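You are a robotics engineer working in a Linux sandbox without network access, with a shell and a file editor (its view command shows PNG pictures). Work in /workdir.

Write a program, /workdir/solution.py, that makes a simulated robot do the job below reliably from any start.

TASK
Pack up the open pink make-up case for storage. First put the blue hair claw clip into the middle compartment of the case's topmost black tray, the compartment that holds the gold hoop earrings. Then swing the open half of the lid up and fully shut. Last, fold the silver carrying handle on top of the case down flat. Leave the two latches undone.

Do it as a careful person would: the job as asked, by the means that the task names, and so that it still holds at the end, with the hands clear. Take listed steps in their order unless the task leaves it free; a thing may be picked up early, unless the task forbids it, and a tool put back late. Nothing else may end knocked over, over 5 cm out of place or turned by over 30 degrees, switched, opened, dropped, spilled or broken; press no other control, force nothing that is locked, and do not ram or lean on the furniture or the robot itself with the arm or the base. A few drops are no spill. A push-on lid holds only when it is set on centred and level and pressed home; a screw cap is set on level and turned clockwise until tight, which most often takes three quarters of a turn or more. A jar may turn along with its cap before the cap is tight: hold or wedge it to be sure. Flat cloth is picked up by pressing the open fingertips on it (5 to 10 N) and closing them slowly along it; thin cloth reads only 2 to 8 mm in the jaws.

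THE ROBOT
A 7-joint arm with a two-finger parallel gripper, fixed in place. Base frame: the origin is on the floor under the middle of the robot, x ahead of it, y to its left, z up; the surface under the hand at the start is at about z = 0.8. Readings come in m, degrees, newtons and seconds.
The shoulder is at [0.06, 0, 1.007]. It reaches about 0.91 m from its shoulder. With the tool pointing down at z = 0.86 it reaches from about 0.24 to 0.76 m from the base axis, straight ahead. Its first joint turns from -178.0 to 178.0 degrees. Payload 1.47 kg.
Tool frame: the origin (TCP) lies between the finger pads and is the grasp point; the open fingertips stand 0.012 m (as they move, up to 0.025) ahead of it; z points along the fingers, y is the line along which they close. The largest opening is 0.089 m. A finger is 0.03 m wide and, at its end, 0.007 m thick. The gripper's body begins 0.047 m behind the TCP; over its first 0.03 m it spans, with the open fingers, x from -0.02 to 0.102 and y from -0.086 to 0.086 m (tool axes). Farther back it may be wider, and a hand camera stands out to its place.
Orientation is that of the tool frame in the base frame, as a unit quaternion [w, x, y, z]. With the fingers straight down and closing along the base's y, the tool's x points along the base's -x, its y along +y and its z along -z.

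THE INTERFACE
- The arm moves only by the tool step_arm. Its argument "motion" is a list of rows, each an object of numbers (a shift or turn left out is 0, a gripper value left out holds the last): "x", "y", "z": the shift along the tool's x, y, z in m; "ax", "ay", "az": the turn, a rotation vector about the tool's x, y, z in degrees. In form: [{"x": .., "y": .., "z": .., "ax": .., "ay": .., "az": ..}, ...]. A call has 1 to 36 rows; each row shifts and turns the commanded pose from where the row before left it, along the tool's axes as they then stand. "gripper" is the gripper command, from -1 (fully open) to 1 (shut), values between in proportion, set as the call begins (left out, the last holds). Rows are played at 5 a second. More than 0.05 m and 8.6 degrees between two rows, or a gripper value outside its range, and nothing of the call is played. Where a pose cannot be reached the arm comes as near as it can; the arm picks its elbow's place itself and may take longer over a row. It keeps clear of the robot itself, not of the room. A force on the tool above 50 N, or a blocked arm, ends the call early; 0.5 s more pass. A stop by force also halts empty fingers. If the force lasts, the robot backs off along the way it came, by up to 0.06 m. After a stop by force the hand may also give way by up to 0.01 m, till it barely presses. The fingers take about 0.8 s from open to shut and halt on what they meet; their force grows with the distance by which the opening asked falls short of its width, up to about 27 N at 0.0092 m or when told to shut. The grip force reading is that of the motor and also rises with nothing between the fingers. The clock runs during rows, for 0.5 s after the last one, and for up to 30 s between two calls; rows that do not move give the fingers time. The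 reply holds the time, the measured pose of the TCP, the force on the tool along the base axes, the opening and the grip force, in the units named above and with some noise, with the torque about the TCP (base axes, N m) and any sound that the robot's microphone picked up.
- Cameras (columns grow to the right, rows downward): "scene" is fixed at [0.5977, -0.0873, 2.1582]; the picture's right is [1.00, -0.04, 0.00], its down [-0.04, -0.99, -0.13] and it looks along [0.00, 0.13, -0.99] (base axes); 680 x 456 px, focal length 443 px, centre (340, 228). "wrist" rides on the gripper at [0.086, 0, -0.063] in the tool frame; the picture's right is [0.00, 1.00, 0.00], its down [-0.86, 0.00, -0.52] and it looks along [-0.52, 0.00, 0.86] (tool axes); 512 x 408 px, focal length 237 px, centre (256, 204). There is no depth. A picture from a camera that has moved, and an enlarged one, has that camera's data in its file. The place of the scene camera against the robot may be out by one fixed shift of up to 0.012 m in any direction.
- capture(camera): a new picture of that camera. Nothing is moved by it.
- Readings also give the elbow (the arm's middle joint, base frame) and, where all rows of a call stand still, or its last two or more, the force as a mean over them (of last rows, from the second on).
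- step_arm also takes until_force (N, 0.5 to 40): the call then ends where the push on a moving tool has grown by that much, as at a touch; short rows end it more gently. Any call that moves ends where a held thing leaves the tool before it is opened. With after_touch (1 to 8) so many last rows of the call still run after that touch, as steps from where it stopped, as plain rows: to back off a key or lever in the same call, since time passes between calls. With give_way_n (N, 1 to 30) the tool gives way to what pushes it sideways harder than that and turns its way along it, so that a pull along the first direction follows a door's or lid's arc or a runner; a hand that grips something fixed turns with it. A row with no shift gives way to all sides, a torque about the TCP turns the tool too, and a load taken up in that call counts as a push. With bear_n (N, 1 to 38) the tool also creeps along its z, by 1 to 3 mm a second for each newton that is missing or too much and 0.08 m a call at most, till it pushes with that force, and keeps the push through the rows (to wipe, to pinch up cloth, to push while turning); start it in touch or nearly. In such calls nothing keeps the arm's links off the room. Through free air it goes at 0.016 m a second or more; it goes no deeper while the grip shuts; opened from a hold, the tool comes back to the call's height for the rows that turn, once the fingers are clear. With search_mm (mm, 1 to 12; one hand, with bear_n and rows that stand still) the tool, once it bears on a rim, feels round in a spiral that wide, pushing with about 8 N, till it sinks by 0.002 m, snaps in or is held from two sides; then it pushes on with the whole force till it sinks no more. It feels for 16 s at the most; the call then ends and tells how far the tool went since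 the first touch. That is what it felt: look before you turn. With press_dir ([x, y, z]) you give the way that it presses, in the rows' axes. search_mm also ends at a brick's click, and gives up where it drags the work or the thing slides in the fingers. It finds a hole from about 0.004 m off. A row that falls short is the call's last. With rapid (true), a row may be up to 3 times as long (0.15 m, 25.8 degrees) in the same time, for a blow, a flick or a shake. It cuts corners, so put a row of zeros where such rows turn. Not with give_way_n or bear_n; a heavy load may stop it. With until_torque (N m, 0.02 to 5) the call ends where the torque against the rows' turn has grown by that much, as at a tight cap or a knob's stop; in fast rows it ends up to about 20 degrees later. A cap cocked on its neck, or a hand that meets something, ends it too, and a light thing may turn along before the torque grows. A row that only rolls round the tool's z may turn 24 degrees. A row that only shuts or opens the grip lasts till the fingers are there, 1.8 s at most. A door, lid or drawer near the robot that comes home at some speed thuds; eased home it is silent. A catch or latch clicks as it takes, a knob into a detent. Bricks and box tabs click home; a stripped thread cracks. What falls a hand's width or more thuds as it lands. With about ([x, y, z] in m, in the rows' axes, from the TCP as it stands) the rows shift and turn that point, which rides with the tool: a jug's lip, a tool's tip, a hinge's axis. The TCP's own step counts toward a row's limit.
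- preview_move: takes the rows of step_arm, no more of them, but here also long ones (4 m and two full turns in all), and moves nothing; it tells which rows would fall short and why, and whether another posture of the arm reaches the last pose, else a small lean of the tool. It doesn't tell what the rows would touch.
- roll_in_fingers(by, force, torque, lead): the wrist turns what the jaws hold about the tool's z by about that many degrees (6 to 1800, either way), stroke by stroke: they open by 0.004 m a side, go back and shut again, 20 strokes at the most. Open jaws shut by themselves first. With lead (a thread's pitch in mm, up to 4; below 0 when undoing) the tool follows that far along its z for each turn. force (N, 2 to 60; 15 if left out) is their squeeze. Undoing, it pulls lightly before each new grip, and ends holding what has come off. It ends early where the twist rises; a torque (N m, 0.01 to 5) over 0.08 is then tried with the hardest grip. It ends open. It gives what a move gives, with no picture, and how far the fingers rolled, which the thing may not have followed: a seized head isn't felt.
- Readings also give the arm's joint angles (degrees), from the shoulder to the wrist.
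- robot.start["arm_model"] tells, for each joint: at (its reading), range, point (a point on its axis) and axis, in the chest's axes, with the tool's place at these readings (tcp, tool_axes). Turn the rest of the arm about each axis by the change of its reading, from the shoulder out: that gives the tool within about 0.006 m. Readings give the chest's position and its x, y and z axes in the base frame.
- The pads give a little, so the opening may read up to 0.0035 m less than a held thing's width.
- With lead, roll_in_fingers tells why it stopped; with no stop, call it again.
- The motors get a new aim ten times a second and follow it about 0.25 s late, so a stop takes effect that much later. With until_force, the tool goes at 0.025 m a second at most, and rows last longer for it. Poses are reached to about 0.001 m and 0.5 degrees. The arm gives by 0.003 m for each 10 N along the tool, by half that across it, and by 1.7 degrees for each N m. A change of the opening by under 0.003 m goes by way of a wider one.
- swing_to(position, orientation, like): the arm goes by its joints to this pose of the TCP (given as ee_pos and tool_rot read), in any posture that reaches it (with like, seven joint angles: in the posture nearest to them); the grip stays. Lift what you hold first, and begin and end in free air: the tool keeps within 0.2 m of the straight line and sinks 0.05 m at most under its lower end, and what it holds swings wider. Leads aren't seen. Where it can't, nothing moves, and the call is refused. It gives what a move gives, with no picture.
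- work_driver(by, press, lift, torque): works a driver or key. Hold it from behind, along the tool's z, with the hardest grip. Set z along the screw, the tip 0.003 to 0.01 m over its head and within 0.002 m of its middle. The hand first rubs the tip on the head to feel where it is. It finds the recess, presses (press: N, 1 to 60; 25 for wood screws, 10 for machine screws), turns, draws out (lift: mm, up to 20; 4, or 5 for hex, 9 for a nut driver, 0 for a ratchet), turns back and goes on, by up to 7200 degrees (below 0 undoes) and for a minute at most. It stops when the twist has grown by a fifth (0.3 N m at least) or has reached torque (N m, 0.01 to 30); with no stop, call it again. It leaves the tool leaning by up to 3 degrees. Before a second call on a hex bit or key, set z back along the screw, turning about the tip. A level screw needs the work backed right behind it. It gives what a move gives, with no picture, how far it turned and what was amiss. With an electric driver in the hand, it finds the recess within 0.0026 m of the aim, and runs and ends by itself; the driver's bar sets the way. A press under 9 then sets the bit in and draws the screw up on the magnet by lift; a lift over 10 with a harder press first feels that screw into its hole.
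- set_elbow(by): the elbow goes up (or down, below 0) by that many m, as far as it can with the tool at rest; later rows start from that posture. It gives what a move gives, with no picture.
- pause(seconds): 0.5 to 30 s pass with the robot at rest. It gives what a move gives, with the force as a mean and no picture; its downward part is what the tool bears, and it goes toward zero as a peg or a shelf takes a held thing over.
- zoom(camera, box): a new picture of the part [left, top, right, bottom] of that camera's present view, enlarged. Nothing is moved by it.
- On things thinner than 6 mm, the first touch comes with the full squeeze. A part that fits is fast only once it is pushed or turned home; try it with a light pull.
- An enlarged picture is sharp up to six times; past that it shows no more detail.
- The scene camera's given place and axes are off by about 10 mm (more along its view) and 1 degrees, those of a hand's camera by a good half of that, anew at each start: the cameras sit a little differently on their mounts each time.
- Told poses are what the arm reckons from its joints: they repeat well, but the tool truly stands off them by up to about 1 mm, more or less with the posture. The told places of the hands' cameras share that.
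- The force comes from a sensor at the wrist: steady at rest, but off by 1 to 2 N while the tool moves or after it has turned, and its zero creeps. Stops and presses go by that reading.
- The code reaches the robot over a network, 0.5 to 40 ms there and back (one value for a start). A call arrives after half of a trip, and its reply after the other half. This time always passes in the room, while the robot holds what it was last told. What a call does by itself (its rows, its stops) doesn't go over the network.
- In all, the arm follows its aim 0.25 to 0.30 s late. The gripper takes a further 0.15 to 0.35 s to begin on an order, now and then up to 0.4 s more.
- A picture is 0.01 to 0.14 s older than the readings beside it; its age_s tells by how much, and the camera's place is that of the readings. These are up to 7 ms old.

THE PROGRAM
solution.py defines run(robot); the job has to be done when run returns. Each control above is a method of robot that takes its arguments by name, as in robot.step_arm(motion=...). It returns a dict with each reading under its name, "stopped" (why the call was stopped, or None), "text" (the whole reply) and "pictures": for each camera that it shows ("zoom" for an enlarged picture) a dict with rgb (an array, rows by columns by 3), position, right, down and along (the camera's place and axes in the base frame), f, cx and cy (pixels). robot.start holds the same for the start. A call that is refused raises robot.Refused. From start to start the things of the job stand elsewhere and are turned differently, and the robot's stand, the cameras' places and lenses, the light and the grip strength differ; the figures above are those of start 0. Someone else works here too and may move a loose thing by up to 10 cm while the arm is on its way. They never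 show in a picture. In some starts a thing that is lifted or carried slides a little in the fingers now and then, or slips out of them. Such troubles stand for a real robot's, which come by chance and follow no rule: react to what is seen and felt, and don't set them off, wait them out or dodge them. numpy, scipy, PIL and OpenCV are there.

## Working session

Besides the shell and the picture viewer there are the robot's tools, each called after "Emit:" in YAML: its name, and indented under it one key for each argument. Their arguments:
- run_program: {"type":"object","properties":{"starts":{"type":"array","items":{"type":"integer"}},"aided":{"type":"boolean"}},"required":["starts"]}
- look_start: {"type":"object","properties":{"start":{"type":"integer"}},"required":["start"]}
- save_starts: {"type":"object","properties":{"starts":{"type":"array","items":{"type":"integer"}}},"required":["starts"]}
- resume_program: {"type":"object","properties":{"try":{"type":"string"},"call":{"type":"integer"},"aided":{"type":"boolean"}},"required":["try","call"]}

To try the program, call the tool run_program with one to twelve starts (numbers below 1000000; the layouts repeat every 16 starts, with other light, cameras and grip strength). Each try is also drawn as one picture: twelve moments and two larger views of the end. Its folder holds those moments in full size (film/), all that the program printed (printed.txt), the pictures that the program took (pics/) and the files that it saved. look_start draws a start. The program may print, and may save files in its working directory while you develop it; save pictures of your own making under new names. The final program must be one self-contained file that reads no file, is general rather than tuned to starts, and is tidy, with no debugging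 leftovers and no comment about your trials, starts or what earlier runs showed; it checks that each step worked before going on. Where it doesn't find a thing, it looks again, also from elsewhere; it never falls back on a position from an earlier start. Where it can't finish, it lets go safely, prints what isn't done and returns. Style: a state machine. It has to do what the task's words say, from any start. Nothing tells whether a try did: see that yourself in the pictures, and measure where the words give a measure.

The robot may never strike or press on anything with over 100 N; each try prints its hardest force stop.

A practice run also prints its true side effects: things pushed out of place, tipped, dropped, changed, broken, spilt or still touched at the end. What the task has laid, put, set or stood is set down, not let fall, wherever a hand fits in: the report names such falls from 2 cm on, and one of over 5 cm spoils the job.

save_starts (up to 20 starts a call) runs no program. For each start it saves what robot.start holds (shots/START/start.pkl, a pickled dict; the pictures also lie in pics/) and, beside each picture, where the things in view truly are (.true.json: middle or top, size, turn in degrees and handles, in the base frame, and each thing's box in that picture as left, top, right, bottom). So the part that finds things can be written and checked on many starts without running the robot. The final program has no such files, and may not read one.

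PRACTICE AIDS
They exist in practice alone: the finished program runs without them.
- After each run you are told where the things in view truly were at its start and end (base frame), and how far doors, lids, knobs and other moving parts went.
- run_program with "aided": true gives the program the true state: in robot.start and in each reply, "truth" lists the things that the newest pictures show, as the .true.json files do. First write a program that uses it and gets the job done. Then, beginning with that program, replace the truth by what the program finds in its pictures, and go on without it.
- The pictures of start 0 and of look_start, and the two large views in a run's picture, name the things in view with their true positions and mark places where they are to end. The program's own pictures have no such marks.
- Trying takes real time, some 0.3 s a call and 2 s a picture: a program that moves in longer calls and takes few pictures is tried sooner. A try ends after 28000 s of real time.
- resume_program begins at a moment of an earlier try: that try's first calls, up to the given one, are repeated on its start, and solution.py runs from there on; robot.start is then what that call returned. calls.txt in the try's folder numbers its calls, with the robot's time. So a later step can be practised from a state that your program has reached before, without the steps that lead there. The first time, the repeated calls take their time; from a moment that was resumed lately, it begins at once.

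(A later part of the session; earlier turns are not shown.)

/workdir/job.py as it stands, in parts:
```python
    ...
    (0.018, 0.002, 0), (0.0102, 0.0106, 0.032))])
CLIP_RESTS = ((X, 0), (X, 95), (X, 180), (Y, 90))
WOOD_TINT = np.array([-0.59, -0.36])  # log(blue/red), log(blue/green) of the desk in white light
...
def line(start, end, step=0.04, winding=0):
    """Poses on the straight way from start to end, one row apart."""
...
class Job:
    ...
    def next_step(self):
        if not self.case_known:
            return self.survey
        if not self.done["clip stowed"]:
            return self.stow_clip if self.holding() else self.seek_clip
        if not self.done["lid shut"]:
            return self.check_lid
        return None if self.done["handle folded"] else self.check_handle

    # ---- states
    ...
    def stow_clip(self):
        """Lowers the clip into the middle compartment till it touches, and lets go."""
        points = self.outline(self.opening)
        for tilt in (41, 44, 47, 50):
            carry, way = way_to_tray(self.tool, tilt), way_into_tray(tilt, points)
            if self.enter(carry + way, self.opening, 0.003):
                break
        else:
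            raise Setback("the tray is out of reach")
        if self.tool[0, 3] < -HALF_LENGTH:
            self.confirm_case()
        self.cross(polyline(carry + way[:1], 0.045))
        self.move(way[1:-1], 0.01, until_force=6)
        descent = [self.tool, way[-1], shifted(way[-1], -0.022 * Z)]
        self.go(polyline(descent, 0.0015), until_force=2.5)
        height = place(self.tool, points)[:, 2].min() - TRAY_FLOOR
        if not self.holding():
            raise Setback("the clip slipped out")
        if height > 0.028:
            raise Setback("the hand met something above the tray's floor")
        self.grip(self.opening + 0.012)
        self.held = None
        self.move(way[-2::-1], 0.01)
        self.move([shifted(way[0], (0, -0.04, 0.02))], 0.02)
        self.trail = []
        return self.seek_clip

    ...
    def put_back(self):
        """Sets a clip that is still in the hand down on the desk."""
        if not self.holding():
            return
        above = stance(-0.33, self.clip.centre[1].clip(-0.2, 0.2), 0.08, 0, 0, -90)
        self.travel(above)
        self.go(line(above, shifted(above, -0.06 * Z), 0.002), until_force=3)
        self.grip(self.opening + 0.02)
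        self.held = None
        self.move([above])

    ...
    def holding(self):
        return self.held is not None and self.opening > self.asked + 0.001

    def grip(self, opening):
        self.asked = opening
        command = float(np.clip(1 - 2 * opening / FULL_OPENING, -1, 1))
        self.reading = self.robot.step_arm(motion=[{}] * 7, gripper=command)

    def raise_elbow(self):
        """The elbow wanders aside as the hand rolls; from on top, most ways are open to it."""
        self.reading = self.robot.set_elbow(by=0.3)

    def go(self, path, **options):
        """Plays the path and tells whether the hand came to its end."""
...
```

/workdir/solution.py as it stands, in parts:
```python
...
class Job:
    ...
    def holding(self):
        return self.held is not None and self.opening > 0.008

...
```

Emit:
run_program:
  starts: [3,4,6,7,9,12,14,72,66]
  aided: true

```text
start 3: the program ran to its end; ended at 105 s after 66 calls; force stops 0; side effects: none; picture: runs/021_start3/film.png
truly, at the start (base frame, m): hair claw clip middle [0.373, 0.45, 0.816], turned 140.0 degrees; lift-out tray jewellery compartment top [0.672, 0.22, 1.121], turned 0.0 degrees; make-up case plain lid middle [0.672, -0.101, 0.992], turned to 92.0 degrees (shut 0.0, open 92.0); make-up case handle middle [0.672, 0.241, 1.324], turned to 0.0 degrees (shut 0.0, open 88.0); blotting sheet box middle [0.553, 0.186, 1.132], turned -1.0 degrees; make-up case left latch middle [0.532, 0.256, 1.288], turned to 120.0 degrees (shut 0.0, open 120.0); nail gem box middle [0.553, 0.254, 1.132], turned 1.0 degrees; eyeshadow palette lid middle [0.606, 0.158, 1.052], turned to -0.0 degrees (shut 0.0, open 120.0); eyeshadow palette middle [0.606, 0.158,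 1.043], turned 1.0 degrees; hoop earring middle [0.677, 0.183, 1.123], turned 10.0 degrees; lift-out tray middle [0.672, 0.22, 1.144], turned 0.0 degrees; make-up case upper plain-side tray middle [0.672, 0.157, 1.045], slid to 0.0 (shut 0.0, open 0.115); earring card middle [0.672, 0.248, 1.121], turned 14.0 degrees; make-up case handle lid middle [0.672, 0.318, 1.14], turned to -0.0 degrees (shut 0.0, open 92.0); make-up case lower plain-side tray middle [0.672, 0.157, 0.981], slid to 0.0 (shut 0.0, open 0.115)
truly, at the end (base frame, m): hair claw clip middle [0.693, 0.213, 1.14], turned 52.0 degrees; lift-out tray jewellery compartment top [0.672, 0.22, 1.121], turned 0.0 degrees; make-up case plain lid middle [0.672, -0.101, 0.992], turned to 92.0 degrees (shut 0.0, open 92.0); make-up case handle middle [0.672, 0.241, 1.324], turned to 0.0 degrees (shut 0.0, open 88.0); make-up case left latch middle [0.532, 0.256, 1.288], turned to 120.0 degrees (shut 0.0, open 120.0); blotting sheet box middle [0.553, 0.186, 1.132], turned -1.0 degrees; hoop earring middle [0.677, 0.183, 1.123], turned 10.0 degrees; lift-out tray middle [0.672, 0.22, 1.144], turned 0.0 degrees; hair claw jaw middle [0.684, 0.221, 1.139], turned to -0.0 degrees (shut 0.0, open 50.0); nail gem box middle [0.553, 0.254, 1.132], turned 1.0 degrees; hoop earring middle [0.668, 0.252, 1.123], turned -89.0 degrees; earring card middle [0.672, 0.248, 1.121], turned 14.0 degrees; eyeshadow palette lid middle [0.606, 0.158, 1.052], turned to -0.0 degrees (shut 0.0, open 120.0); make-up case upper plain-side tray middle [0.672, 0.157, 1.045], slid to 0.0 (shut 0.0, open 0.115); make-up case handle lid middle [0.672, 0.318, 1.14], turned to -0.0 degrees (shut 0.0, open 92.0); make-up case right latch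 middle [0.812, 0.256, 1.288], turned to 120.0 degrees (shut 0.0, open 120.0)
truly, parts that move: make-up case plain lid turns from 0 (shut) to 92 (open) degrees: 92 at the start, 92 to 92 on the way, 92 at the end; make-up case handle turns from 0 (shut) to 88 (open) degrees: 0 at the start, 0 to 0 on the way, 0 at the end; make-up case left latch turns from 0 (shut) to 120 (open) degrees: 120 at the start, 120 to 120 on the way, 120 at the end; eyeshadow palette lid turns from 0 (shut) to 120 (open) degrees: -0 at the start, -0 to -0 on the way, -0 at the end; make-up case upper plain-side tray slides from 0 (shut) to 115 (open) mm: 0 at the start, 0 to 0 on the way, 0 at the end; make-up case handle lid turns from 0 (shut) to 92 (open) degrees: -0 at the start, -0 to -0 on the way, -0 at the end; make-up case lower plain-side tray slides from 0 (shut) to 115 (open) mm: 0 at the start, 0 to 0 on the way, 0 at the end; make-up case upper handle-side tray slides from 0 (shut) to 115 (open) mm: 0 at the start, 0 to 0 on the way, 0 at the end
LOST at [-0.31  0.23  0.1 ] lies [[-0.3, 0.23, 0.07]] 0.0204 0.0195
pick_clip: the clip has not come up with the hand
grip 0.024 17.2
STOWED
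Not done: lid shut, handle folded

start 4: the program ran to its end; ended at 120 s after 71 calls; force stops 0; side effects: none; picture: runs/021_start4/film.png
truly, at the start (base frame, m): hair claw clip middle [0.385, -0.135, 0.816], turned -129.0 degrees; lift-out tray jewellery compartment top [0.525, -0.426, 1.121], turned -45.0 degrees; make-up case plain lid middle [0.298, -0.653, 0.992], turned to 92.0 degrees (shut 0.0, open 92.0); make-up case handle middle [0.54, -0.411, 1.324], turned to 0.0 degrees (shut 0.0, open 88.0); make-up case left latch middle [0.451, -0.301, 1.288], turned to 120.0 degrees (shut 0.0, open 120.0); nail gem box middle [0.465, -0.317, 1.132], turned -44.0 degrees
truly, at the end (base frame, m): hair claw clip middle [0.531, -0.437, 1.13], turned -154.0 degrees; lift-out tray jewellery compartment top [0.525, -0.426, 1.121], turned -45.0 degrees; make-up case plain lid middle [0.298, -0.653, 0.992], turned to 92.0 degrees (shut 0.0, open 92.0); make-up case handle middle [0.54, -0.411, 1.324], turned to 0.0 degrees (shut 0.0, open 88.0); make-up case left latch middle [0.451, -0.301, 1.288], turned to 120.0 degrees (shut 0.0, open 120.0); blotting sheet box middle [0.416, -0.366, 1.132], turned -46.0 degrees; hoop earring middle [0.502, -0.455, 1.123], turned -35.0 degrees; hair claw jaw middle [0.532, -0.439, 1.143], turned to -0.0 degrees (shut 0.0, open 50.0); lift-out tray middle [0.525, -0.426, 1.144], turned -45.0 degrees; nail gem box middle [0.465, -0.317, 1.132], turned -44.0 degrees; hoop earring middle [0.544, -0.401, 1.123], turned -135.0 degrees; earring card middle [0.544, -0.406, 1.121], turned -31.0 degrees; eyeshadow palette lid middle [0.434, -0.423, 1.052], turned to -0.0 degrees (shut 0.0, open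 120.0); make-up case upper plain-side tray middle [0.48, -0.47, 1.045], slid to 0.0 (shut 0.0, open 0.115); make-up case handle lid middle [0.594, -0.356, 1.14], turned to -0.0 degrees (shut 0.0, open 92.0); make-up case right latch middle [0.649, -0.499, 1.288], turned to 120.0 degrees (shut 0.0, open 120.0)
truly, parts that move: make-up case plain lid turns from 0 (shut) to 92 (open) degrees: 92 at the start, 92 to 92 on the way, 92 at the end; make-up case handle turns from 0 (shut) to 88 (open) degrees: 0 at the start, 0 to 0 on the way, 0 at the end; make-up case left latch turns from 0 (shut) to 120 (open) degrees: 120 at the start, 120 to 120 on the way, 120 at the end; eyeshadow palette lid turns from 0 (shut) to 120 (open) degrees: -0 at the start, -0 to -0 on the way, -0 at the end; make-up case handle lid turns from 0 (shut) to 92 (open) degrees: -0 at the start, -0 to -0 on the way, -0 at the end; make-up case upper plain-side tray slides from 0 (shut) to 115 (open) mm: 0 at the start, 0 to 0 on the way, 0 at the end; make-up case upper handle-side tray slides from 0 (shut) to 115 (open) mm: 0 at the start, 0 to 0 on the way, 0 at the end; hair claw jaw turns from 0 (shut) to 50 (open) degrees: -0 at the start, -0 to -0 on the way, -0 at the end
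grip 0.024 8.9
LOST at [-0.26 -0.06  0.08] lies [[-0.28, -0.05, 0.01]] 0.0195 0.0195
stow_clip: stopped in row 1: the held thing left the tool; the commanded pose is now the measured one
grip 0.0315 10.6
STOWED
Not done: lid shut, handle folded

start 6: the program ran to its end; ended at 102 s after 66 calls; force stops 0; side effects: none; picture: runs/021_start6/film.png
truly, at the start (base frame, m): hair claw clip middle [0.39, 0.197, 0.816], turned -42.0 degrees; lift-out tray jewellery compartment top [0.722, 0.12, 1.121], turned 0.0 degrees; make-up case plain lid middle [0.722, -0.201, 0.992], turned to 92.0 degrees (shut 0.0, open 92.0); make-up case handle middle [0.722, 0.141, 1.324], turned to 0.0 degrees (shut 0.0, open 88.0); make-up case left latch middle [0.582, 0.156, 1.288], turned to 120.0 degrees (shut 0.0, open 120.0); blotting sheet box middle [0.603, 0.086, 1.132], turned -1.0 degrees; nail gem box middle [0.603, 0.154, 1.132], turned 1.0 degrees; eyeshadow palette lid middle [0.656, 0.058, 1.052], turned to -0.0 degrees (shut 0.0, open 120.0); eyeshadow palette middle [0.656, 0.058, 1.043], turned 1.0 degrees; lift-out tray middle [0.722, 0.12, 1.144], turned 0.0 degrees; hoop earring middle [0.727, 0.083, 1.123], turned 10.0 degrees; earring card middle [0.722, 0.148, 1.121], turned 14.0 degrees; make-up case upper plain-side tray middle [0.722, 0.057, 1.045], slid to 0.0 (shut 0.0, open 0.115); make-up case handle lid middle [0.722, 0.218, 1.14], turned to -0.0 degrees (shut 0.0, open 92.0)
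truly, at the end (base frame, m): hair claw clip middle [0.732, 0.12, 1.139], turned -139.0 degrees; lift-out tray jewellery compartment top [0.722, 0.12, 1.121], turned 0.0 degrees; make-up case plain lid middle [0.722, -0.201, 0.992], turned to 92.0 degrees (shut 0.0, open 92.0); make-up case handle middle [0.722, 0.141, 1.324], turned to 0.0 degrees (shut 0.0, open 88.0); make-up case left latch middle [0.582, 0.156, 1.288], turned to 120.0 degrees (shut 0.0, open 120.0); blotting sheet box middle [0.603, 0.086, 1.132], turned -1.0 degrees; hoop earring middle [0.726, 0.083, 1.123], turned 10.0 degrees; hair claw jaw middle [0.74, 0.109, 1.138], turned to -0.0 degrees (shut 0.0, open 50.0); lift-out tray middle [0.722, 0.12, 1.144], turned 0.0 degrees; nail gem box middle [0.603, 0.154, 1.132], turned 1.0 degrees; hoop earring middle [0.718, 0.152, 1.123], turned -90.0 degrees; earring card middle [0.722, 0.148, 1.121], turned 14.0 degrees; eyeshadow palette lid middle [0.656, 0.058, 1.052], turned to -0.0 degrees (shut 0.0, open 120.0); make-up case upper plain-side tray middle [0.722, 0.057, 1.045], slid to 0.0 (shut 0.0, open 0.115); make-up case handle lid middle [0.722, 0.218, 1.14], turned to -0.0 degrees (shut 0.0, open 92.0); make-up case right latch middle [0.862, 0.156, 1.288], turned to 120.0 degrees (shut 0.0, open 120.0)
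truly, parts that move: make-up case plain lid turns from 0 (shut) to 92 (open) degrees: 92 at the start, 92 to 92 on the way, 92 at the end; make-up case handle turns from 0 (shut) to 88 (open) degrees: 0 at the start, 0 to 0 on the way, 0 at the end; make-up case left latch turns from 0 (shut) to 120 (open) degrees: 120 at the start, 120 to 120 on the way, 120 at the end; eyeshadow palette lid turns from 0 (shut) to 120 (open) degrees: -0 at the start, -0 to -0 on the way, -0 at the end; make-up case upper plain-side tray slides from 0 (shut) to 115 (open) mm: 0 at the start, 0 to 0 on the way, 0 at the end; make-up case handle lid turns from 0 (shut) to 92 (open) degrees: -0 at the start, -0 to -0 on the way, -0 at the end; make-up case upper handle-side tray slides from 0 (shut) to 115 (open) mm: 0 at the start, 0 to 0 on the way, 0 at the end; hair claw jaw turns from 0 (shut) to 50 (open) degrees: -0 at the start, -0 to 3.5 on the way, -0 at the end
LOST at [-0.33  0.08  0.06] lies [[-0.33, 0.07, 0.03]] 0.0204 0.0194
pick_clip: the clip has not come up with the hand
grip 0.0239 17.0
STOWED
Not done: lid shut, handle folded

start 7: the program ran to its end; ended at 107 s after 64 calls; force stops 0; side effects: none; picture: runs/021_start7/film.png
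truly, at the start (base frame, m): hair claw clip middle [0.202, -0.269, 0.816], turned -167.0 degrees; lift-out tray jewellery compartment top [0.525, -0.426, 1.121], turned -45.0 degrees; make-up case plain lid middle [0.298, -0.653, 0.992], turned to 92.0 degrees (shut 0.0, open 92.0); make-up case handle middle [0.54, -0.411, 1.324], turned to 0.0 degrees (shut 0.0, open 88.0); make-up case left latch middle [0.451, -0.301, 1.288], turned to 120.0 degrees (shut 0.0, open 120.0); nail gem box middle [0.465, -0.317, 1.132], turned -44.0 degrees; blotting sheet box middle [0.416, -0.366, 1.132], turned -46.0 degrees
truly, at the end (base frame, m): hair claw clip middle [0.537, -0.434, 1.141], turned -171.0 degrees; lift-out tray jewellery compartment top [0.525, -0.426, 1.121], turned -45.0 degrees; make-up case plain lid middle [0.298, -0.653, 0.992], turned to 92.0 degrees (shut 0.0, open 92.0); make-up case handle middle [0.54, -0.411, 1.324], turned to 0.0 degrees (shut 0.0, open 88.0); make-up case left latch middle [0.451, -0.301, 1.288], turned to 120.0 degrees (shut 0.0, open 120.0); blotting sheet box middle [0.416, -0.366, 1.132], turned -46.0 degrees; hoop earring middle [0.502, -0.455, 1.123], turned -35.0 degrees; lift-out tray middle [0.525, -0.426, 1.144], turned -45.0 degrees; hair claw jaw middle [0.538, -0.446, 1.138], turned to -0.0 degrees (shut 0.0, open 50.0); nail gem box middle [0.465, -0.317, 1.132], turned -44.0 degrees; hoop earring middle [0.544, -0.401, 1.123], turned -135.0 degrees; earring card middle [0.544, -0.406, 1.121], turned -31.0 degrees; eyeshadow palette lid middle [0.434, -0.423, 1.052], turned to -0.0 degrees (shut 0.0, open 120.0); make-up case upper plain-side tray middle [0.48, -0.47, 1.045], slid to 0.0 (shut 0.0, open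 0.115); make-up case handle lid middle [0.594, -0.356, 1.14], turned to -0.0 degrees (shut 0.0, open 92.0); make-up case right latch middle [0.649, -0.499, 1.288], turned to 120.0 degrees (shut 0.0, open 120.0)
truly, parts that move: make-up case plain lid turns from 0 (shut) to 92 (open) degrees: 92 at the start, 92 to 92 on the way, 92 at the end; make-up case handle turns from 0 (shut) to 88 (open) degrees: 0 at the start, 0 to 0 on the way, 0 at the end; make-up case left latch turns from 0 (shut) to 120 (open) degrees: 120 at the start, 120 to 120 on the way, 120 at the end; eyeshadow palette lid turns from 0 (shut) to 120 (open) degrees: -0 at the start, -0 to -0 on the way, -0 at the end; make-up case handle lid turns from 0 (shut) to 92 (open) degrees: -0 at the start, -0 to -0 on the way, -0 at the end; make-up case upper plain-side tray slides from 0 (shut) to 115 (open) mm: 0 at the start, 0 to 0 on the way, 0 at the end; make-up case upper handle-side tray slides from 0 (shut) to 115 (open) mm: 0 at the start, 0 to 0 on the way, 0 at the end; hair claw jaw turns from 0 (shut) to 50 (open) degrees: -0 at the start, -0 to 2.3 on the way, -0 at the end
pick_clip: the clip has not come up with the hand
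grip 0.024 16.6
STOWED
Not done: lid shut, handle folded

start 9: the program ran to its end; ended at 88 s after 46 calls; force stops 0; side effects: none; picture: runs/021_start9/film.png
truly, at the start (base frame, m): hair claw clip middle [0.367, 0.099, 0.816], turned -163.0 degrees; lift-out tray jewellery compartment top [0.622, 0.17, 1.121], turned 0.0 degrees; make-up case plain lid middle [0.622, -0.151, 0.992], turned to 92.0 degrees (shut 0.0, open 92.0); make-up case handle middle [0.622, 0.191, 1.324], turned to 0.0 degrees (shut 0.0, open 88.0); blotting sheet box middle [0.503, 0.136, 1.132], turned -1.0 degrees; make-up case left latch middle [0.482, 0.206, 1.288], turned to 120.0 degrees (shut 0.0, open 120.0); nail gem box middle [0.503, 0.204, 1.132], turned 1.0 degrees; eyeshadow palette lid middle [0.556, 0.108, 1.052], turned to -0.0 degrees (shut 0.0, open 120.0); eyeshadow palette middle [0.556, 0.108, 1.043], turned 1.0 degrees; hoop earring middle [0.627, 0.133, 1.123], turned 10.0 degrees; lift-out tray middle [0.622, 0.17, 1.144], turned 0.0 degrees; hoop earring middle [0.618, 0.201, 1.123], turned -90.0 degrees; earring card middle [0.622, 0.198, 1.121], turned 14.0 degrees; make-up case upper plain-side tray middle [0.622, 0.107, 1.045], slid to 0.0 (shut 0.0, open 0.115); make-up case handle lid middle [0.622, 0.268, 1.14], turned to -0.0 degrees (shut 0.0, open 92.0); blusher compact lid middle [0.688, 0.108, 1.052], turned to -0.0 degrees (shut 0.0, open 120.0)
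truly, at the end (base frame, m): hair claw clip middle [0.634, 0.17, 1.141], turned -125.0 degrees; lift-out tray jewellery compartment top [0.622, 0.17, 1.121], turned 0.0 degrees; make-up case plain lid middle [0.622, -0.151, 0.992], turned to 92.0 degrees (shut 0.0, open 92.0); make-up case handle middle [0.622, 0.191, 1.324], turned to 0.0 degrees (shut 0.0, open 88.0); make-up case left latch middle [0.482, 0.206, 1.288], turned to 120.0 degrees (shut 0.0, open 120.0); blotting sheet box middle [0.503, 0.136, 1.132], turned -1.0 degrees; hoop earring middle [0.627, 0.134, 1.123], turned 10.0 degrees; lift-out tray middle [0.622, 0.17, 1.144], turned 0.0 degrees; hair claw jaw middle [0.644, 0.162, 1.138], turned to -0.0 degrees (shut 0.0, open 50.0); nail gem box middle [0.503, 0.204, 1.132], turned 1.0 degrees; hoop earring middle [0.618, 0.201, 1.123], turned -90.0 degrees; earring card middle [0.622, 0.198, 1.121], turned 14.0 degrees; eyeshadow palette lid middle [0.556, 0.108, 1.052], turned to -0.0 degrees (shut 0.0, open 120.0); make-up case upper plain-side tray middle [0.622, 0.107, 1.045], slid to 0.0 (shut 0.0, open 0.115); make-up case handle lid middle [0.622, 0.268, 1.14], turned to -0.0 degrees (shut 0.0, open 92.0); make-up case right latch middle [0.762, 0.206, 1.288], turned to 120.0 degrees (shut 0.0, open 120.0)
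truly, parts that move: make-up case plain lid turns from 0 (shut) to 92 (open) degrees: 92 at the start, 92 to 92 on the way, 92 at the end; make-up case handle turns from 0 (shut) to 88 (open) degrees: 0 at the start, 0 to 0 on the way, 0 at the end; make-up case left latch turns from 0 (shut) to 120 (open) degrees: 120 at the start, 120 to 120 on the way, 120 at the end; eyeshadow palette lid turns from 0 (shut) to 120 (open) degrees: -0 at the start, -0 to -0 on the way, -0 at the end; make-up case upper plain-side tray slides from 0 (shut) to 115 (open) mm: 0 at the start, 0 to 0 on the way, 0 at the end; make-up case handle lid turns from 0 (shut) to 92 (open) degrees: -0 at the start, -0 to -0 on the way, -0 at the end; blusher compact lid turns from 0 (shut) to 120 (open) degrees: -0 at the start, -0 to -0 on the way, -0 at the end; make-up case upper handle-side tray slides from 0 (shut) to 115 (open) mm: 0 at the start, 0 to 0 on the way, 0 at the end
grip 0.0239 11.9
STOWED
Not done: lid shut, handle folded

start 12: the program ran to its end; ended at 122 s after 69 calls; force stops 0; side effects: none; picture: runs/021_start12/film.png
truly, at the start (base frame, m): hair claw clip middle [0.305, -0.029, 0.816], turned -39.0 degrees; lift-out tray jewellery compartment top [0.631, -0.32, 1.121], turned -45.0 degrees; make-up case plain lid middle [0.404, -0.547, 0.992], turned to 92.0 degrees (shut 0.0, open 92.0); make-up case handle middle [0.646, -0.305, 1.324], turned to 0.0 degrees (shut 0.0, open 88.0); make-up case left latch middle [0.557, -0.195, 1.288], turned to 120.0 degrees (shut 0.0, open 120.0); nail gem box middle [0.571, -0.211, 1.132], turned -44.0 degrees; blotting sheet box middle [0.523, -0.26, 1.132], turned -46.0 degrees; eyeshadow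 palette lid middle [0.54, -0.317, 1.052], turned to -0.0 degrees (shut 0.0, open 120.0); hair claw jaw middle [0.314, -0.019, 0.814], turned to -0.0 degrees (shut 0.0, open 50.0); eyeshadow palette middle [0.54, -0.317, 1.043], turned -44.0 degrees; hoop earring middle [0.65, -0.295, 1.123], turned -135.0 degrees; lift-out tray middle [0.631, -0.32, 1.144], turned -45.0 degrees; mascara middle [0.52, -0.336, 0.984], turned 131.0 degrees; earring card middle [0.651, -0.3, 1.121], turned -31.0 degrees
truly, at the end (base frame, m): hair claw clip middle [0.636, -0.33, 1.142], turned -73.0 degrees; lift-out tray jewellery compartment top [0.631, -0.32, 1.121], turned -45.0 degrees; make-up case plain lid middle [0.404, -0.547, 0.992], turned to 92.0 degrees (shut 0.0, open 92.0); make-up case handle middle [0.646, -0.305, 1.324], turned to 0.0 degrees (shut 0.0, open 88.0); make-up case left latch middle [0.557, -0.195, 1.288], turned to 120.0 degrees (shut 0.0, open 120.0); blotting sheet box middle [0.523, -0.26, 1.132], turned -46.0 degrees; hoop earring middle [0.608, -0.349, 1.123], turned -35.0 degrees; lift-out tray middle [0.631, -0.32, 1.144], turned -45.0 degrees; hair claw jaw middle [0.634, -0.331, 1.129], turned to -0.0 degrees (shut 0.0, open 50.0); nail gem box middle [0.571, -0.211, 1.132], turned -44.0 degrees; hoop earring middle [0.65, -0.295, 1.123], turned -135.0 degrees; earring card middle [0.651, -0.3, 1.121], turned -31.0 degrees; eyeshadow palette lid middle [0.54, -0.317, 1.052], turned to -0.0 degrees (shut 0.0, open 120.0); make-up case upper plain-side tray middle [0.587, -0.364, 1.045], slid to 0.0 (shut 0.0, open 0.115); make-up case handle lid middle [0.7, -0.25, 1.14], turned to -0.0 degrees (shut 0.0, open 92.0); make-up case right latch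 middle [0.755, -0.393, 1.288], turned to 120.0 degrees (shut 0.0, open 120.0)
truly, parts that move: make-up case plain lid turns from 0 (shut) to 92 (open) degrees: 92 at the start, 92 to 92 on the way, 92 at the end; make-up case handle turns from 0 (shut) to 88 (open) degrees: 0 at the start, 0 to 0 on the way, 0 at the end; make-up case left latch turns from 0 (shut) to 120 (open) degrees: 120 at the start, 120 to 120 on the way, 120 at the end; eyeshadow palette lid turns from 0 (shut) to 120 (open) degrees: -0 at the start, -0 to -0 on the way, -0 at the end; hair claw jaw turns from 0 (shut) to 50 (open) degrees: -0 at the start, -0 to -0 on the way, -0 at the end; make-up case handle lid turns from 0 (shut) to 92 (open) degrees: -0 at the start, -0 to -0 on the way, -0 at the end; make-up case upper plain-side tray slides from 0 (shut) to 115 (open) mm: 0 at the start, 0 to 0 on the way, 0 at the end; make-up case upper handle-side tray slides from 0 (shut) to 115 (open) mm: 0 at the start, 0 to 0 on the way, 0 at the end
grip 0.024 14.6
stow_clip: stopped in row 11: the held thing left the tool; the commanded pose is now the measured one
LOST at [-0.26 -0.06  0.38] lies [[-0.21, -0.16, 0.02]] 0.0196 0.0195
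grip 0.0408 12.4
STOWED
Not done: lid shut, handle folded

start 14: the program ran to its end; ended at 75 s after 45 calls; force stops 0; side effects: none; picture: runs/021_start14/film.png
truly, at the start (base frame, m): hair claw clip middle [0.315, 0.056, 0.816], turned -15.0 degrees; lift-out tray jewellery compartment top [0.622, 0.17, 1.121], turned 0.0 degrees; make-up case plain lid middle [0.622, -0.151, 0.992], turned to 92.0 degrees (shut 0.0, open 92.0); make-up case handle middle [0.622, 0.191, 1.324], turned to 0.0 degrees (shut 0.0, open 88.0); blotting sheet box middle [0.503, 0.136, 1.132], turned -1.0 degrees; make-up case left latch middle [0.482, 0.206, 1.288], turned to 120.0 degrees (shut 0.0, open 120.0); nail gem box middle [0.503, 0.204, 1.132], turned 1.0 degrees; eyeshadow palette lid middle [0.556, 0.108, 1.052], turned to -0.0 degrees (shut 0.0, open 120.0); eyeshadow palette middle [0.556, 0.108, 1.043], turned 1.0 degrees; hoop earring middle [0.627, 0.133, 1.123], turned 10.0 degrees; lift-out tray middle [0.622, 0.17, 1.144], turned 0.0 degrees; earring card middle [0.622, 0.198, 1.121], turned 14.0 degrees; make-up case upper plain-side tray middle [0.622, 0.107, 1.045], slid to 0.0 (shut 0.0, open 0.115); make-up case handle lid middle [0.622, 0.268, 1.14], turned to -0.0 degrees (shut 0.0, open 92.0); blusher compact lid middle [0.688, 0.108, 1.052], turned to -0.0 degrees (shut 0.0, open 120.0); make-up case lower plain-side tray middle [0.622, 0.107, 0.981], slid to 0.0 (shut 0.0, open 0.115)
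truly, at the end (base frame, m): hair claw clip middle [0.631, 0.165, 1.14], turned -146.0 degrees; lift-out tray jewellery compartment top [0.622, 0.17, 1.121], turned 0.0 degrees; make-up case plain lid middle [0.622, -0.151, 0.992], turned to 92.0 degrees (shut 0.0, open 92.0); make-up case handle middle [0.622, 0.191, 1.324], turned to 0.0 degrees (shut 0.0, open 88.0); make-up case left latch middle [0.482, 0.206, 1.288], turned to 120.0 degrees (shut 0.0, open 120.0); blotting sheet box middle [0.503, 0.136, 1.132], turned -1.0 degrees; hoop earring middle [0.627, 0.133, 1.123], turned 10.0 degrees; hair claw jaw middle [0.638, 0.154, 1.138], turned to -0.0 degrees (shut 0.0, open 50.0); lift-out tray middle [0.622, 0.17, 1.144], turned 0.0 degrees; nail gem box middle [0.503, 0.204, 1.132], turned 1.0 degrees; hoop earring middle [0.618, 0.201, 1.123], turned -90.0 degrees; earring card middle [0.622, 0.198, 1.121], turned 14.0 degrees; eyeshadow palette lid middle [0.556, 0.108, 1.052], turned to -0.0 degrees (shut 0.0, open 120.0); make-up case upper plain-side tray middle [0.622, 0.107, 1.045], slid to 0.0 (shut 0.0, open 0.115); make-up case handle lid middle [0.622, 0.268, 1.14], turned to -0.0 degrees (shut 0.0, open 92.0); make-up case right latch middle [0.762, 0.206, 1.288], turned to 120.0 degrees (shut 0.0, open 120.0)
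truly, parts that move: make-up case plain lid turns from 0 (shut) to 92 (open) degrees: 92 at the start, 92 to 92 on the way, 92 at the end; make-up case handle turns from 0 (shut) to 88 (open) degrees: 0 at the start, 0 to 0 on the way, 0 at the end; make-up case left latch turns from 0 (shut) to 120 (open) degrees: 120 at the start, 120 to 120 on the way, 120 at the end; eyeshadow palette lid turns from 0 (shut) to 120 (open) degrees: -0 at the start, -0 to -0 on the way, -0 at the end; make-up case upper plain-side tray slides from 0 (shut) to 115 (open) mm: 0 at the start, 0 to 0 on the way, 0 at the end; make-up case handle lid turns from 0 (shut) to 92 (open) degrees: -0 at the start, -0 to -0 on the way, -0 at the end; blusher compact lid turns from 0 (shut) to 120 (open) degrees: -0 at the start, -0 to -0 on the way, -0 at the end; make-up case lower plain-side tray slides from 0 (shut) to 115 (open) mm: 0 at the start, 0 to 0 on the way, 0 at the end
grip 0.0241 12.7
STOWED
Not done: lid shut, handle folded

start 72: the program ran to its end; ended at 231 s after 135 calls; force stops 0; side effects: none; picture: runs/021_start72/film.png
truly, at the start (base frame, m): hair claw clip middle [0.266, -0.064, 0.816], turned -174.0 degrees; lift-out tray jewellery compartment top [0.595, -0.355, 1.121], turned -45.0 degrees; make-up case plain lid middle [0.368, -0.582, 0.992], turned to 92.0 degrees (shut 0.0, open 92.0); make-up case handle middle [0.61, -0.34, 1.324], turned to 0.0 degrees (shut 0.0, open 88.0); make-up case left latch middle [0.522, -0.231, 1.288], turned to 120.0 degrees (shut 0.0, open 120.0); blotting sheet box middle [0.487, -0.295, 1.132], turned -46.0 degrees; eyeshadow palette lid middle [0.505, -0.352, 1.052], turned to -0.0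 degrees (shut 0.0, open 120.0); eyeshadow palette middle [0.505, -0.352, 1.043], turned -44.0 degrees; hair claw jaw middle [0.267, -0.076, 0.814], turned to -0.0 degrees (shut 0.0, open 50.0); lift-out tray middle [0.595, -0.355, 1.144], turned -45.0 degrees; make-up case handle lid middle [0.665, -0.285, 1.14], turned to -0.0 degrees (shut 0.0, open 92.0); earring card middle [0.615, -0.335, 1.121], turned -31.0 degrees; hoop earring middle [0.573, -0.385, 1.123], turned -35.0 degrees
truly, at the end (base frame, m): hair claw clip middle [0.576, -0.06, 0.818], turned 8.0 degrees; lift-out tray jewellery compartment top [0.595, -0.355, 1.121], turned -45.0 degrees; make-up case plain lid middle [0.368, -0.582, 0.992], turned to 92.0 degrees (shut 0.0, open 92.0); make-up case handle middle [0.61, -0.34, 1.324], turned to 0.0 degrees (shut 0.0, open 88.0); hair claw jaw middle [0.577, -0.063, 0.805], turned to -0.0 degrees (shut 0.0, open 50.0); bronzer compact lid middle [0.735, -0.028, 0.813], turned to -0.0 degrees (shut 0.0, open 120.0); bronzer compact middle [0.735, -0.028, 0.804], turned -135.0 degrees; brow gel cap middle [0.793, -0.098, 0.808], turned 45.0 degrees; brow gel middle [0.807, -0.084, 0.808], turned 45.0 degrees; make-up case middle [0.594, -0.356, 0.965], turned -45.0 degrees; rinsing bowl middle [0.834, 0.071, 0.828], turned -135.0 degrees; eyeshadow palette lid middle [0.505, -0.352, 1.052], turned to -0.0 degrees (shut 0.0, open 120.0); swatch card middle [0.891, -0.127, 0.801], turned -135.0 degrees; blotting sheet box middle [0.487, -0.295, 1.132], turned -46.0 degrees; make-up case handle lid middle [0.665, -0.285, 1.14], turned to -0.0 degrees (shut 0.0, open 92.0); nail polish bottle cap middle [0.834, -0.283, 0.841], turned -125.0 degrees
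truly, parts that move: make-up case plain lid turns from 0 (shut) to 92 (open) degrees: 92 at the start, 92 to 92 on the way, 92 at the end; make-up case handle turns from 0 (shut) to 88 (open) degrees: 0 at the start, 0 to 0 on the way, 0 at the end; make-up case left latch turns from 0 (shut) to 120 (open) degrees: 120 at the start, 120 to 120 on the way, 120 at the end; eyeshadow palette lid turns from 0 (shut) to 120 (open) degrees: -0 at the start, -0 to -0 on the way, -0 at the end; hair claw jaw turns from 0 (shut) to 50 (open) degrees: -0 at the start, -0 to -0 on the way, -0 at the end; make-up case handle lid turns from 0 (shut) to 92 (open) degrees: -0 at the start, -0 to -0 on the way, -0 at the end; make-up case upper plain-side tray slides from 0 (shut) to 115 (open) mm: 0 at the start, 0 to 0 on the way, 0 at the end; make-up case upper handle-side tray slides from 0 (shut) to 115 (open) mm: 0 at the start, 0 to 0 on the way, 0 at the end
LOST at [-0.33 -0.02  0.1 ] lies [[-0.41, -0.07, 0.01]] 0.0191 0.0194
pick_clip: the clip has not come up with the hand
pick_clip: the clip has not come up with the hand
grip 0.0313 15.0
stow_clip: stopped in row 9: the held thing left the tool; the commanded pose is now the measured one
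LOST at [-0.3  -0.07  0.09] lies [[-0.28, 0.01, 0.02]] 0.0269 0.0268
grip 0.0239 13.9
LOST at [-0.32 -0.05  0.08] lies [[-0.35, 0.0, 0.02]] 0.0189 0.0194
stow_clip: stopped in row 11: the held thing left the tool; the commanded pose is now the measured one
grip 0.0237 14.1
stow_clip: stopped in row 12: the held thing left the tool; the commanded pose is now the measured one
LOST at [-0.24 -0.05  0.41] lies [[-0.22, 0.2, 0.02]] 0.0191 0.0192
Not done: clip stowed, lid shut, handle folded

start 66: the program ran to its end; ended at 77 s after 45 calls; force stops 0; side effects: none; picture: runs/021_start66/film.png
truly, at the start (base frame, m): hair claw clip middle [0.435, 0.097, 0.816], turned -124.0 degrees; lift-out tray jewellery compartment top [0.631, -0.32, 1.121], turned -45.0 degrees; make-up case plain lid middle [0.404, -0.547, 0.992], turned to 92.0 degrees (shut 0.0, open 92.0); make-up case handle middle [0.646, -0.305, 1.324], turned to 0.0 degrees (shut 0.0, open 88.0); make-up case left latch middle [0.557, -0.195, 1.288], turned to 120.0 degrees (shut 0.0, open 120.0); blotting sheet box middle [0.523, -0.26, 1.132], turned -46.0 degrees; eyeshadow palette lid middle [0.54, -0.317, 1.052], turned to -0.0 degrees (shut 0.0, open 120.0); eyeshadow palette middle [0.54, -0.317, 1.043], turned -44.0 degrees; hair claw jaw middle [0.445, 0.09, 0.814], turned to -0.0 degrees (shut 0.0, open 50.0); hoop earring middle [0.65, -0.295, 1.123], turned -135.0 degrees; lift-out tray middle [0.631, -0.32, 1.144], turned -45.0 degrees
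truly, at the end (base frame, m): hair claw clip middle [0.649, -0.331, 1.141], turned -172.0 degrees; lift-out tray jewellery compartment top [0.631, -0.32, 1.121], turned -45.0 degrees; make-up case plain lid middle [0.404, -0.547, 0.992], turned to 92.0 degrees (shut 0.0, open 92.0); make-up case handle middle [0.646, -0.305, 1.324], turned to 0.0 degrees (shut 0.0, open 88.0); make-up case left latch middle [0.557, -0.195, 1.288], turned to 120.0 degrees (shut 0.0, open 120.0); blotting sheet box middle [0.523, -0.26, 1.132], turned -46.0 degrees; hoop earring middle [0.608, -0.349, 1.123], turned -35.0 degrees; lift-out tray middle [0.631, -0.32, 1.144], turned -45.0 degrees; hair claw jaw middle [0.65, -0.344, 1.137], turned to -0.0 degrees (shut 0.0, open 50.0); nail gem box middle [0.571, -0.211, 1.132], turned -44.0 degrees; hoop earring middle [0.65, -0.295, 1.123], turned -135.0 degrees; earring card middle [0.651, -0.3, 1.121], turned -31.0 degrees; eyeshadow palette lid middle [0.54, -0.317, 1.052], turned to -0.0 degrees (shut 0.0, open 120.0); make-up case upper plain-side tray middle [0.587, -0.364, 1.045], slid to 0.0 (shut 0.0, open 0.115); make-up case handle lid middle [0.7, -0.25, 1.14], turned to -0.0 degrees (shut 0.0, open 92.0); make-up case right latch middle [0.755, -0.393, 1.288], turned to 120.0 degrees (shut 0.0, open 120.0)
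truly, parts that move: make-up case plain lid turns from 0 (shut) to 92 (open) degrees: 92 at the start, 92 to 92 on the way, 92 at the end; make-up case handle turns from 0 (shut) to 88 (open) degrees: 0 at the start, 0 to 0 on the way, 0 at the end; make-up case left latch turns from 0 (shut) to 120 (open) degrees: 120 at the start, 120 to 120 on the way, 120 at the end; eyeshadow palette lid turns from 0 (shut) to 120 (open) degrees: -0 at the start, -0 to -0 on the way, -0 at the end; hair claw jaw turns from 0 (shut) to 50 (open) degrees: -0 at the start, -0 to -0 on the way, -0 at the end; make-up case handle lid turns from 0 (shut) to 92 (open) degrees: -0 at the start, -0 to -0 on the way, -0 at the end; make-up case upper plain-side tray slides from 0 (shut) to 115 (open) mm: 0 at the start, 0 to 0 on the way, 0 at the end; make-up case upper handle-side tray slides from 0 (shut) to 115 (open) mm: 0 at the start, 0 to 0 on the way, 0 at the end
grip 0.024 12.6
STOWED
Not done: lid shut, handle folded
```

```bash
cd /workdir && cp job_v017.py solution.py && md5sum solution.py
```

```text
4171bc544a4dae3549b2fc79e8db0f6a  solution.py
```

```bash
cd /workdir && cp job.py job_soft.py && cp job_v017.py job.py && python3 - <<'E'
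s=open('job.py').read()
def rep(a,b):
    global s
    assert s.count(a)==1,(s.count(a),a)
    s=s.replace(a,b)
rep('''            return self.stow_clip
        self.grip(self.grasp.opening)
''','''            return self.stow_clip
        if self.holding():
            self.go(line(self.tool, self.grasp.frame, 0.004), until_force=3)
        self.grip(self.grasp.opening)
''')
rep("self.held is not None and self.opening > 0.008","self.held is not None and self.opening > 0.003")
rep('''        self.grip(self.opening + 0.012)
        self.held = None
''','''        self.let_go()
''')
rep('''        self.grip(self.opening + 0.02)
        self.held = None
''','''        self.let_go()
''')
rep('''    def raise_elbow(self):''','''    def let_go(self):
        """Opens far enough to free the clip even if it was held by its springy wings."""
        self.grip(max(self.opening, CLIP_WIDTH) + 0.012)
        self.held = None

    def raise_elbow(self):''')
rep('''CLIP_RESTS =''','''CLIP_WIDTH = 0.024
CLIP_RESTS =''')
open('job.py','w').write(s)
E
awk 'length>100' job.py; python3 fake.py 1 4 | cut -c1-140; sed -n '/^class Job/,/# ---- endings/p' job.py; cp job.py solution.py; md5sum solution.py
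```

```text
1 [ -0.31  -0.24 128.  ]  0.3 0.2 0.4 0.1 0.8 0.8 0.1 0.6 2.8 0.7 0.1 0.2 0.1 0.1 ['The case is packed.'] T 134 cpu 4.7 J4 72.0 170.0 max [ 
4 [ -0.3    0.11 -84.  ]  0.8 0.4 0.4 0.2 0.5 0.3 0.1 0.3 1.5 0.3 0.1 0.2 0.1 0.1 ['The case is packed.'] T 135 cpu 1.8 J4 58.0 151.0 max [ 
class Job:
    """The state machine: each state does one step, checks it and names the next state."""

    MOST_VISITS = 12

    def __init__(self, robot):
        self.robot = robot
        self.reading = robot.start
        self.arm = Arm(robot.start)
        self.scene = Scene([0, 0, 0, 0, LID_OPEN] + [0] * 6)
        self.case_known = False
        self.views = []     # the pictures that the scene is fitted to
        self.grey = None    # the tint of something grey in the wrist camera
        self.clip = self.grasp = None
        self.tried = []     # the poses in which the hand has gone for the clip
        self.held = None    # the corners of the held clip, in the tool frame
        self.trail = []     # the poses passed since the hand left free air
        self.visits = Counter()
        self.done = dict.fromkeys(("clip stowed", "lid shut", "handle folded"), False)

    def run(self):
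        state = self.survey
        while state and self.visits[state] < self.MOST_VISITS:
            self.visits[state] += 1
            try:
                state = state()
            except (Setback, self.robot.Refused) as trouble:
                print(f"{state.__name__}: {trouble}")
                self.attempt(self.withdraw)
                state = self.next_step()
        self.attempt(self.put_back)
        self.attempt(self.park)
        left = [step for step, done in self.done.items() if not done]
        print("Not done: " + ", ".join(left) if left else "The case is packed.")

    def attempt(self, action):
        try:
            action()
        except (Setback, self.robot.Refused) as trouble:
            print(f"{action.__name__}: {trouble}")

    def next_step(self):
        if not self.case_known:
            return self.survey
        if not self.done["clip stowed"]:
            return self.stow_clip if self.holding() else self.seek_clip
        if not self.done["lid shut"]:
            return self.check_lid
        return None if self.done["handle folded"] else self.check_handle

    # ---- states

    def survey(self):
        """Finds the case roughly, turning the hand to either side if need be."""
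        views = [self.look("scene"), self.look()]
        self.scene = Scene(np.r_[0, 0, 0, 0, self.scene.values[4:]])
        here = self.tool
        self.move([pose(here[:3, :3], (0.27, 0.6 * here[1, 3], DESK_HEIGHT + 0.53))])
        views += [self.look("scene"), self.look()]
        for swing in (0, 35, -70):
            if swing:
                self.move([pose(turn(Z, swing)) @ self.tool])
                views += [self.look("scene"), self.look()]
            x, y, yaw = search_case(views, self.scene.lid_angle)
            guess = Scene(np.r_[x, y, DESK_HEIGHT, yaw, self.scene.values[4:]])
            scene, hits = guess.fitted(views[1::2], Scene.FIRST_SPREAD)
            if hits.sum() >= 60:
                self.scene, self.views, self.trail = scene, views[1::2], []
                return self.measure
        raise Setback("the case is not in view")

    def measure(self):
        """Fits the case and the camera's mounting to views with the hand rolled round."""
        for viewpoint in MEASURING_VIEWS:
            self.travel(viewpoint)
            self.views.append(self.look())
        start = Scene(np.r_[self.scene.values[:5], np.zeros(6)])
        self.scene, hits = start.fitted(self.views, Scene.FIRST_SPREAD)
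        if hits.sum() < 200:
            raise Setback("the pictures of the case do not agree")
        if self.grey is None:
            self.grey = np.mean([white_balance(self.scene, view) for view in self.views[:2]], 0)
        self.case_known = True
        return self.next_step()

    def seek_clip(self):
        """Looks from one place after another; a clip in the compartment is the step done."""
        self.held = None
        self.grip(0.05)
        here = self.tool[:2, 3]
        for viewpoint in sorted(LOOKOUTS, key=lambda spot: np.linalg.norm(spot[:2, 3] - here)):
            if not self.travel(viewpoint, needed=False):
                continue
            self.clip = self.find_clip(self.look())
            if self.clip is None:
                continue
            self.raise_elbow()
            if self.clip.surface is not COMPARTMENT:
                return self.reach_clip
            self.done["clip stowed"] = True
            return self.check_lid
        raise Setback("the clip is not in view")

    def reach_clip(self):
        """Brings the open fingers over the clip and sees whether it still lies there."""
        for grasp in self.usable_grasps():
            if self.enter(way_to_grasp(grasp.frame), grasp.opening, 0.003):
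                break
        else:
            raise Setback("there is no room to take hold of the clip")
        self.grip(grasp.opening)
        before, view = self.clip, self.look()
        seen = self.find_clip(view, 0.002)
        if seen is not None and seen.surface is before.surface:
            self.clip = seen
        elif not self.blue_covers(view, before):
            return self.seek_clip
        shift = (self.clip.centre - before.centre) * (1, 1, 0)
        twist = (self.clip.yaw - before.yaw + 90) % 180 - 90
        if np.linalg.norm(shift) > 0.006 or abs(twist) > 9:
            return self.reach_clip
        self.grasp = grasp._replace(frame=shifted(grasp.frame, shift))
        return self.pick_clip

    def pick_clip(self):
        """Goes down round the clip, grips it and lifts it, feeling for anything in the way."""
        self.tried.append(self.grasp.frame)
        above = way_to_grasp(self.grasp.frame)[0]
        self.move([above])
        if not self.go(line(above, self.grasp.frame, 0.004), until_force=5):
            if distance(self.tool, self.grasp.frame) > 0.008:
                raise Setback("the fingers met something on the way down")
            self.move([self.tool @ pose(position=-0.003 * Z)])
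        self.grip(0)
        self.held = place(np.linalg.inv(self.tool), self.clip.corners)
        if self.holding() and self.go(self.way_up(above), until_force=6) and self.holding():
            self.trail = []
            return self.stow_clip
        if self.holding():
            self.go(line(self.tool, self.grasp.frame, 0.004), until_force=3)
        self.grip(self.grasp.opening)
        self.held, self.trail = None, [above]
        raise Setback("the clip has not come up with the hand")

    def stow_clip(self):
        """Lowers the clip into the middle compartment till it touches, and lets go."""
        points = self.outline(self.opening)
        for tilt in (41, 44, 47, 50):
            carry, way = way_to_tray(self.tool, tilt), way_into_tray(tilt, points)
            if self.enter(carry + way, self.opening, 0.003):
                break
        else:
            raise Setback("the tray is out of reach")
        if self.tool[0, 3] < -HALF_LENGTH:
            self.confirm_case()
        self.cross(polyline(carry + way[:1], 0.045))
        self.move(way[1:-1], 0.01, until_force=6)
        descent = [self.tool, way[-1], shifted(way[-1], -0.022 * Z)]
        self.go(polyline(descent, 0.0015), until_force=2.5)
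        height = place(self.tool, points)[:, 2].min() - TRAY_FLOOR
        if not self.holding():
            raise Setback("the clip slipped out")
        if height > 0.028:
            raise Setback("the hand met something above the tray's floor")
        self.let_go()
        self.move(way[-2::-1], 0.01)
        self.move([shifted(way[0], (0, -0.04, 0.02))], 0.02)
        self.trail = []
        return self.seek_clip

    def check_lid(self):
        """Fits the lid's angle, and the case's place anew, to a view of the near end."""
        for viewpoint in END_VIEWS:
            if not self.travel(viewpoint, needed=False):
                continue
            view = self.look()
            fits = [self.scene.with_lid(angle).fitted([view], Scene.LATER_SPREAD, (12, 6, 4))
                    for angle in (0, 6, 12, 18, 24, 30, LID_OPEN)]
            scene, hits = max(fits, key=lambda fit: fit[1].sum())
            if hits[:3].sum() >= 25 and hits[3:].sum() >= 20:
                self.scene = scene
                self.done["lid shut"] = scene.lid_angle < 1.2
                return self.check_handle if self.done["lid shut"] else self.shut_lid
        self.case_known = False
        raise Setback("the lid is not where it was expected")

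    def shut_lid(self):
        """Lifts the lid round its hinge on the shut fingers and eases it home."""
        self.grip(0)
        for heading in (30, 38, 20, 5):
            way = way_round_lid(heading, self.scene.lid_angle)
            if self.enter(way, 0.0, 0.008, touching="lid"):
                break
        else:
            raise Setback("the lid is out of reach")
        self.move(way[1:], 0.015, until_force=15)
        shut = behind_lid(0, 0)
        self.go(line(self.tool, shifted(shut, 0.012 * Y), 0.001), until_force=4)
        away = shifted(shut, -0.035 * Y)
        self.move([away, shifted(away, -0.06 * X)], 0.015)
        self.scene, self.trail = self.scene.with_lid(0), []
        return self.check_lid

    def check_handle(self):
        """Reads the handle's angle from a view of the top."""
        for viewpoint in TOP_VIEWS:
            if self.travel(viewpoint, needed=False):
                angle = handle_angle(self.scene, self.zoom(self.look(), sleeve(70), 0.09))
                self.done["handle folded"] = angle > HANDLE_FLAT - 8
                return None if self.done["handle folded"] else self.fold_handle
        raise Setback("the handle cannot be looked at")

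    def fold_handle(self):
        """Leads the handle's grip round its pivot with the fingertips and presses it down."""
        self.grip(0)
        for angles in ((45, 70), (45, 60), (35, 60), (35, 50), (25, 50)):
            way = way_round_handle(*angles)
            if self.enter(way, 0.0, 0.006, touching="handle"):
                break
        else:
            raise Setback("the handle is out of reach")
        self.move(way[1:], 0.005, until_force=15)
        flat = behind_handle(*angles, HANDLE_FLAT)
        self.go(polyline([self.tool, flat, shifted(flat, -0.008 * Z)], 0.001), until_force=4)
        self.move([shifted(flat, 0.02 * Z), shifted(flat, (-0.04, -0.06, 0.07))], 0.015)
        self.trail = []
        return self.check_handle

    # ---- endings
f797024ce99a2136bc07a25996ea601e  solution.py
```

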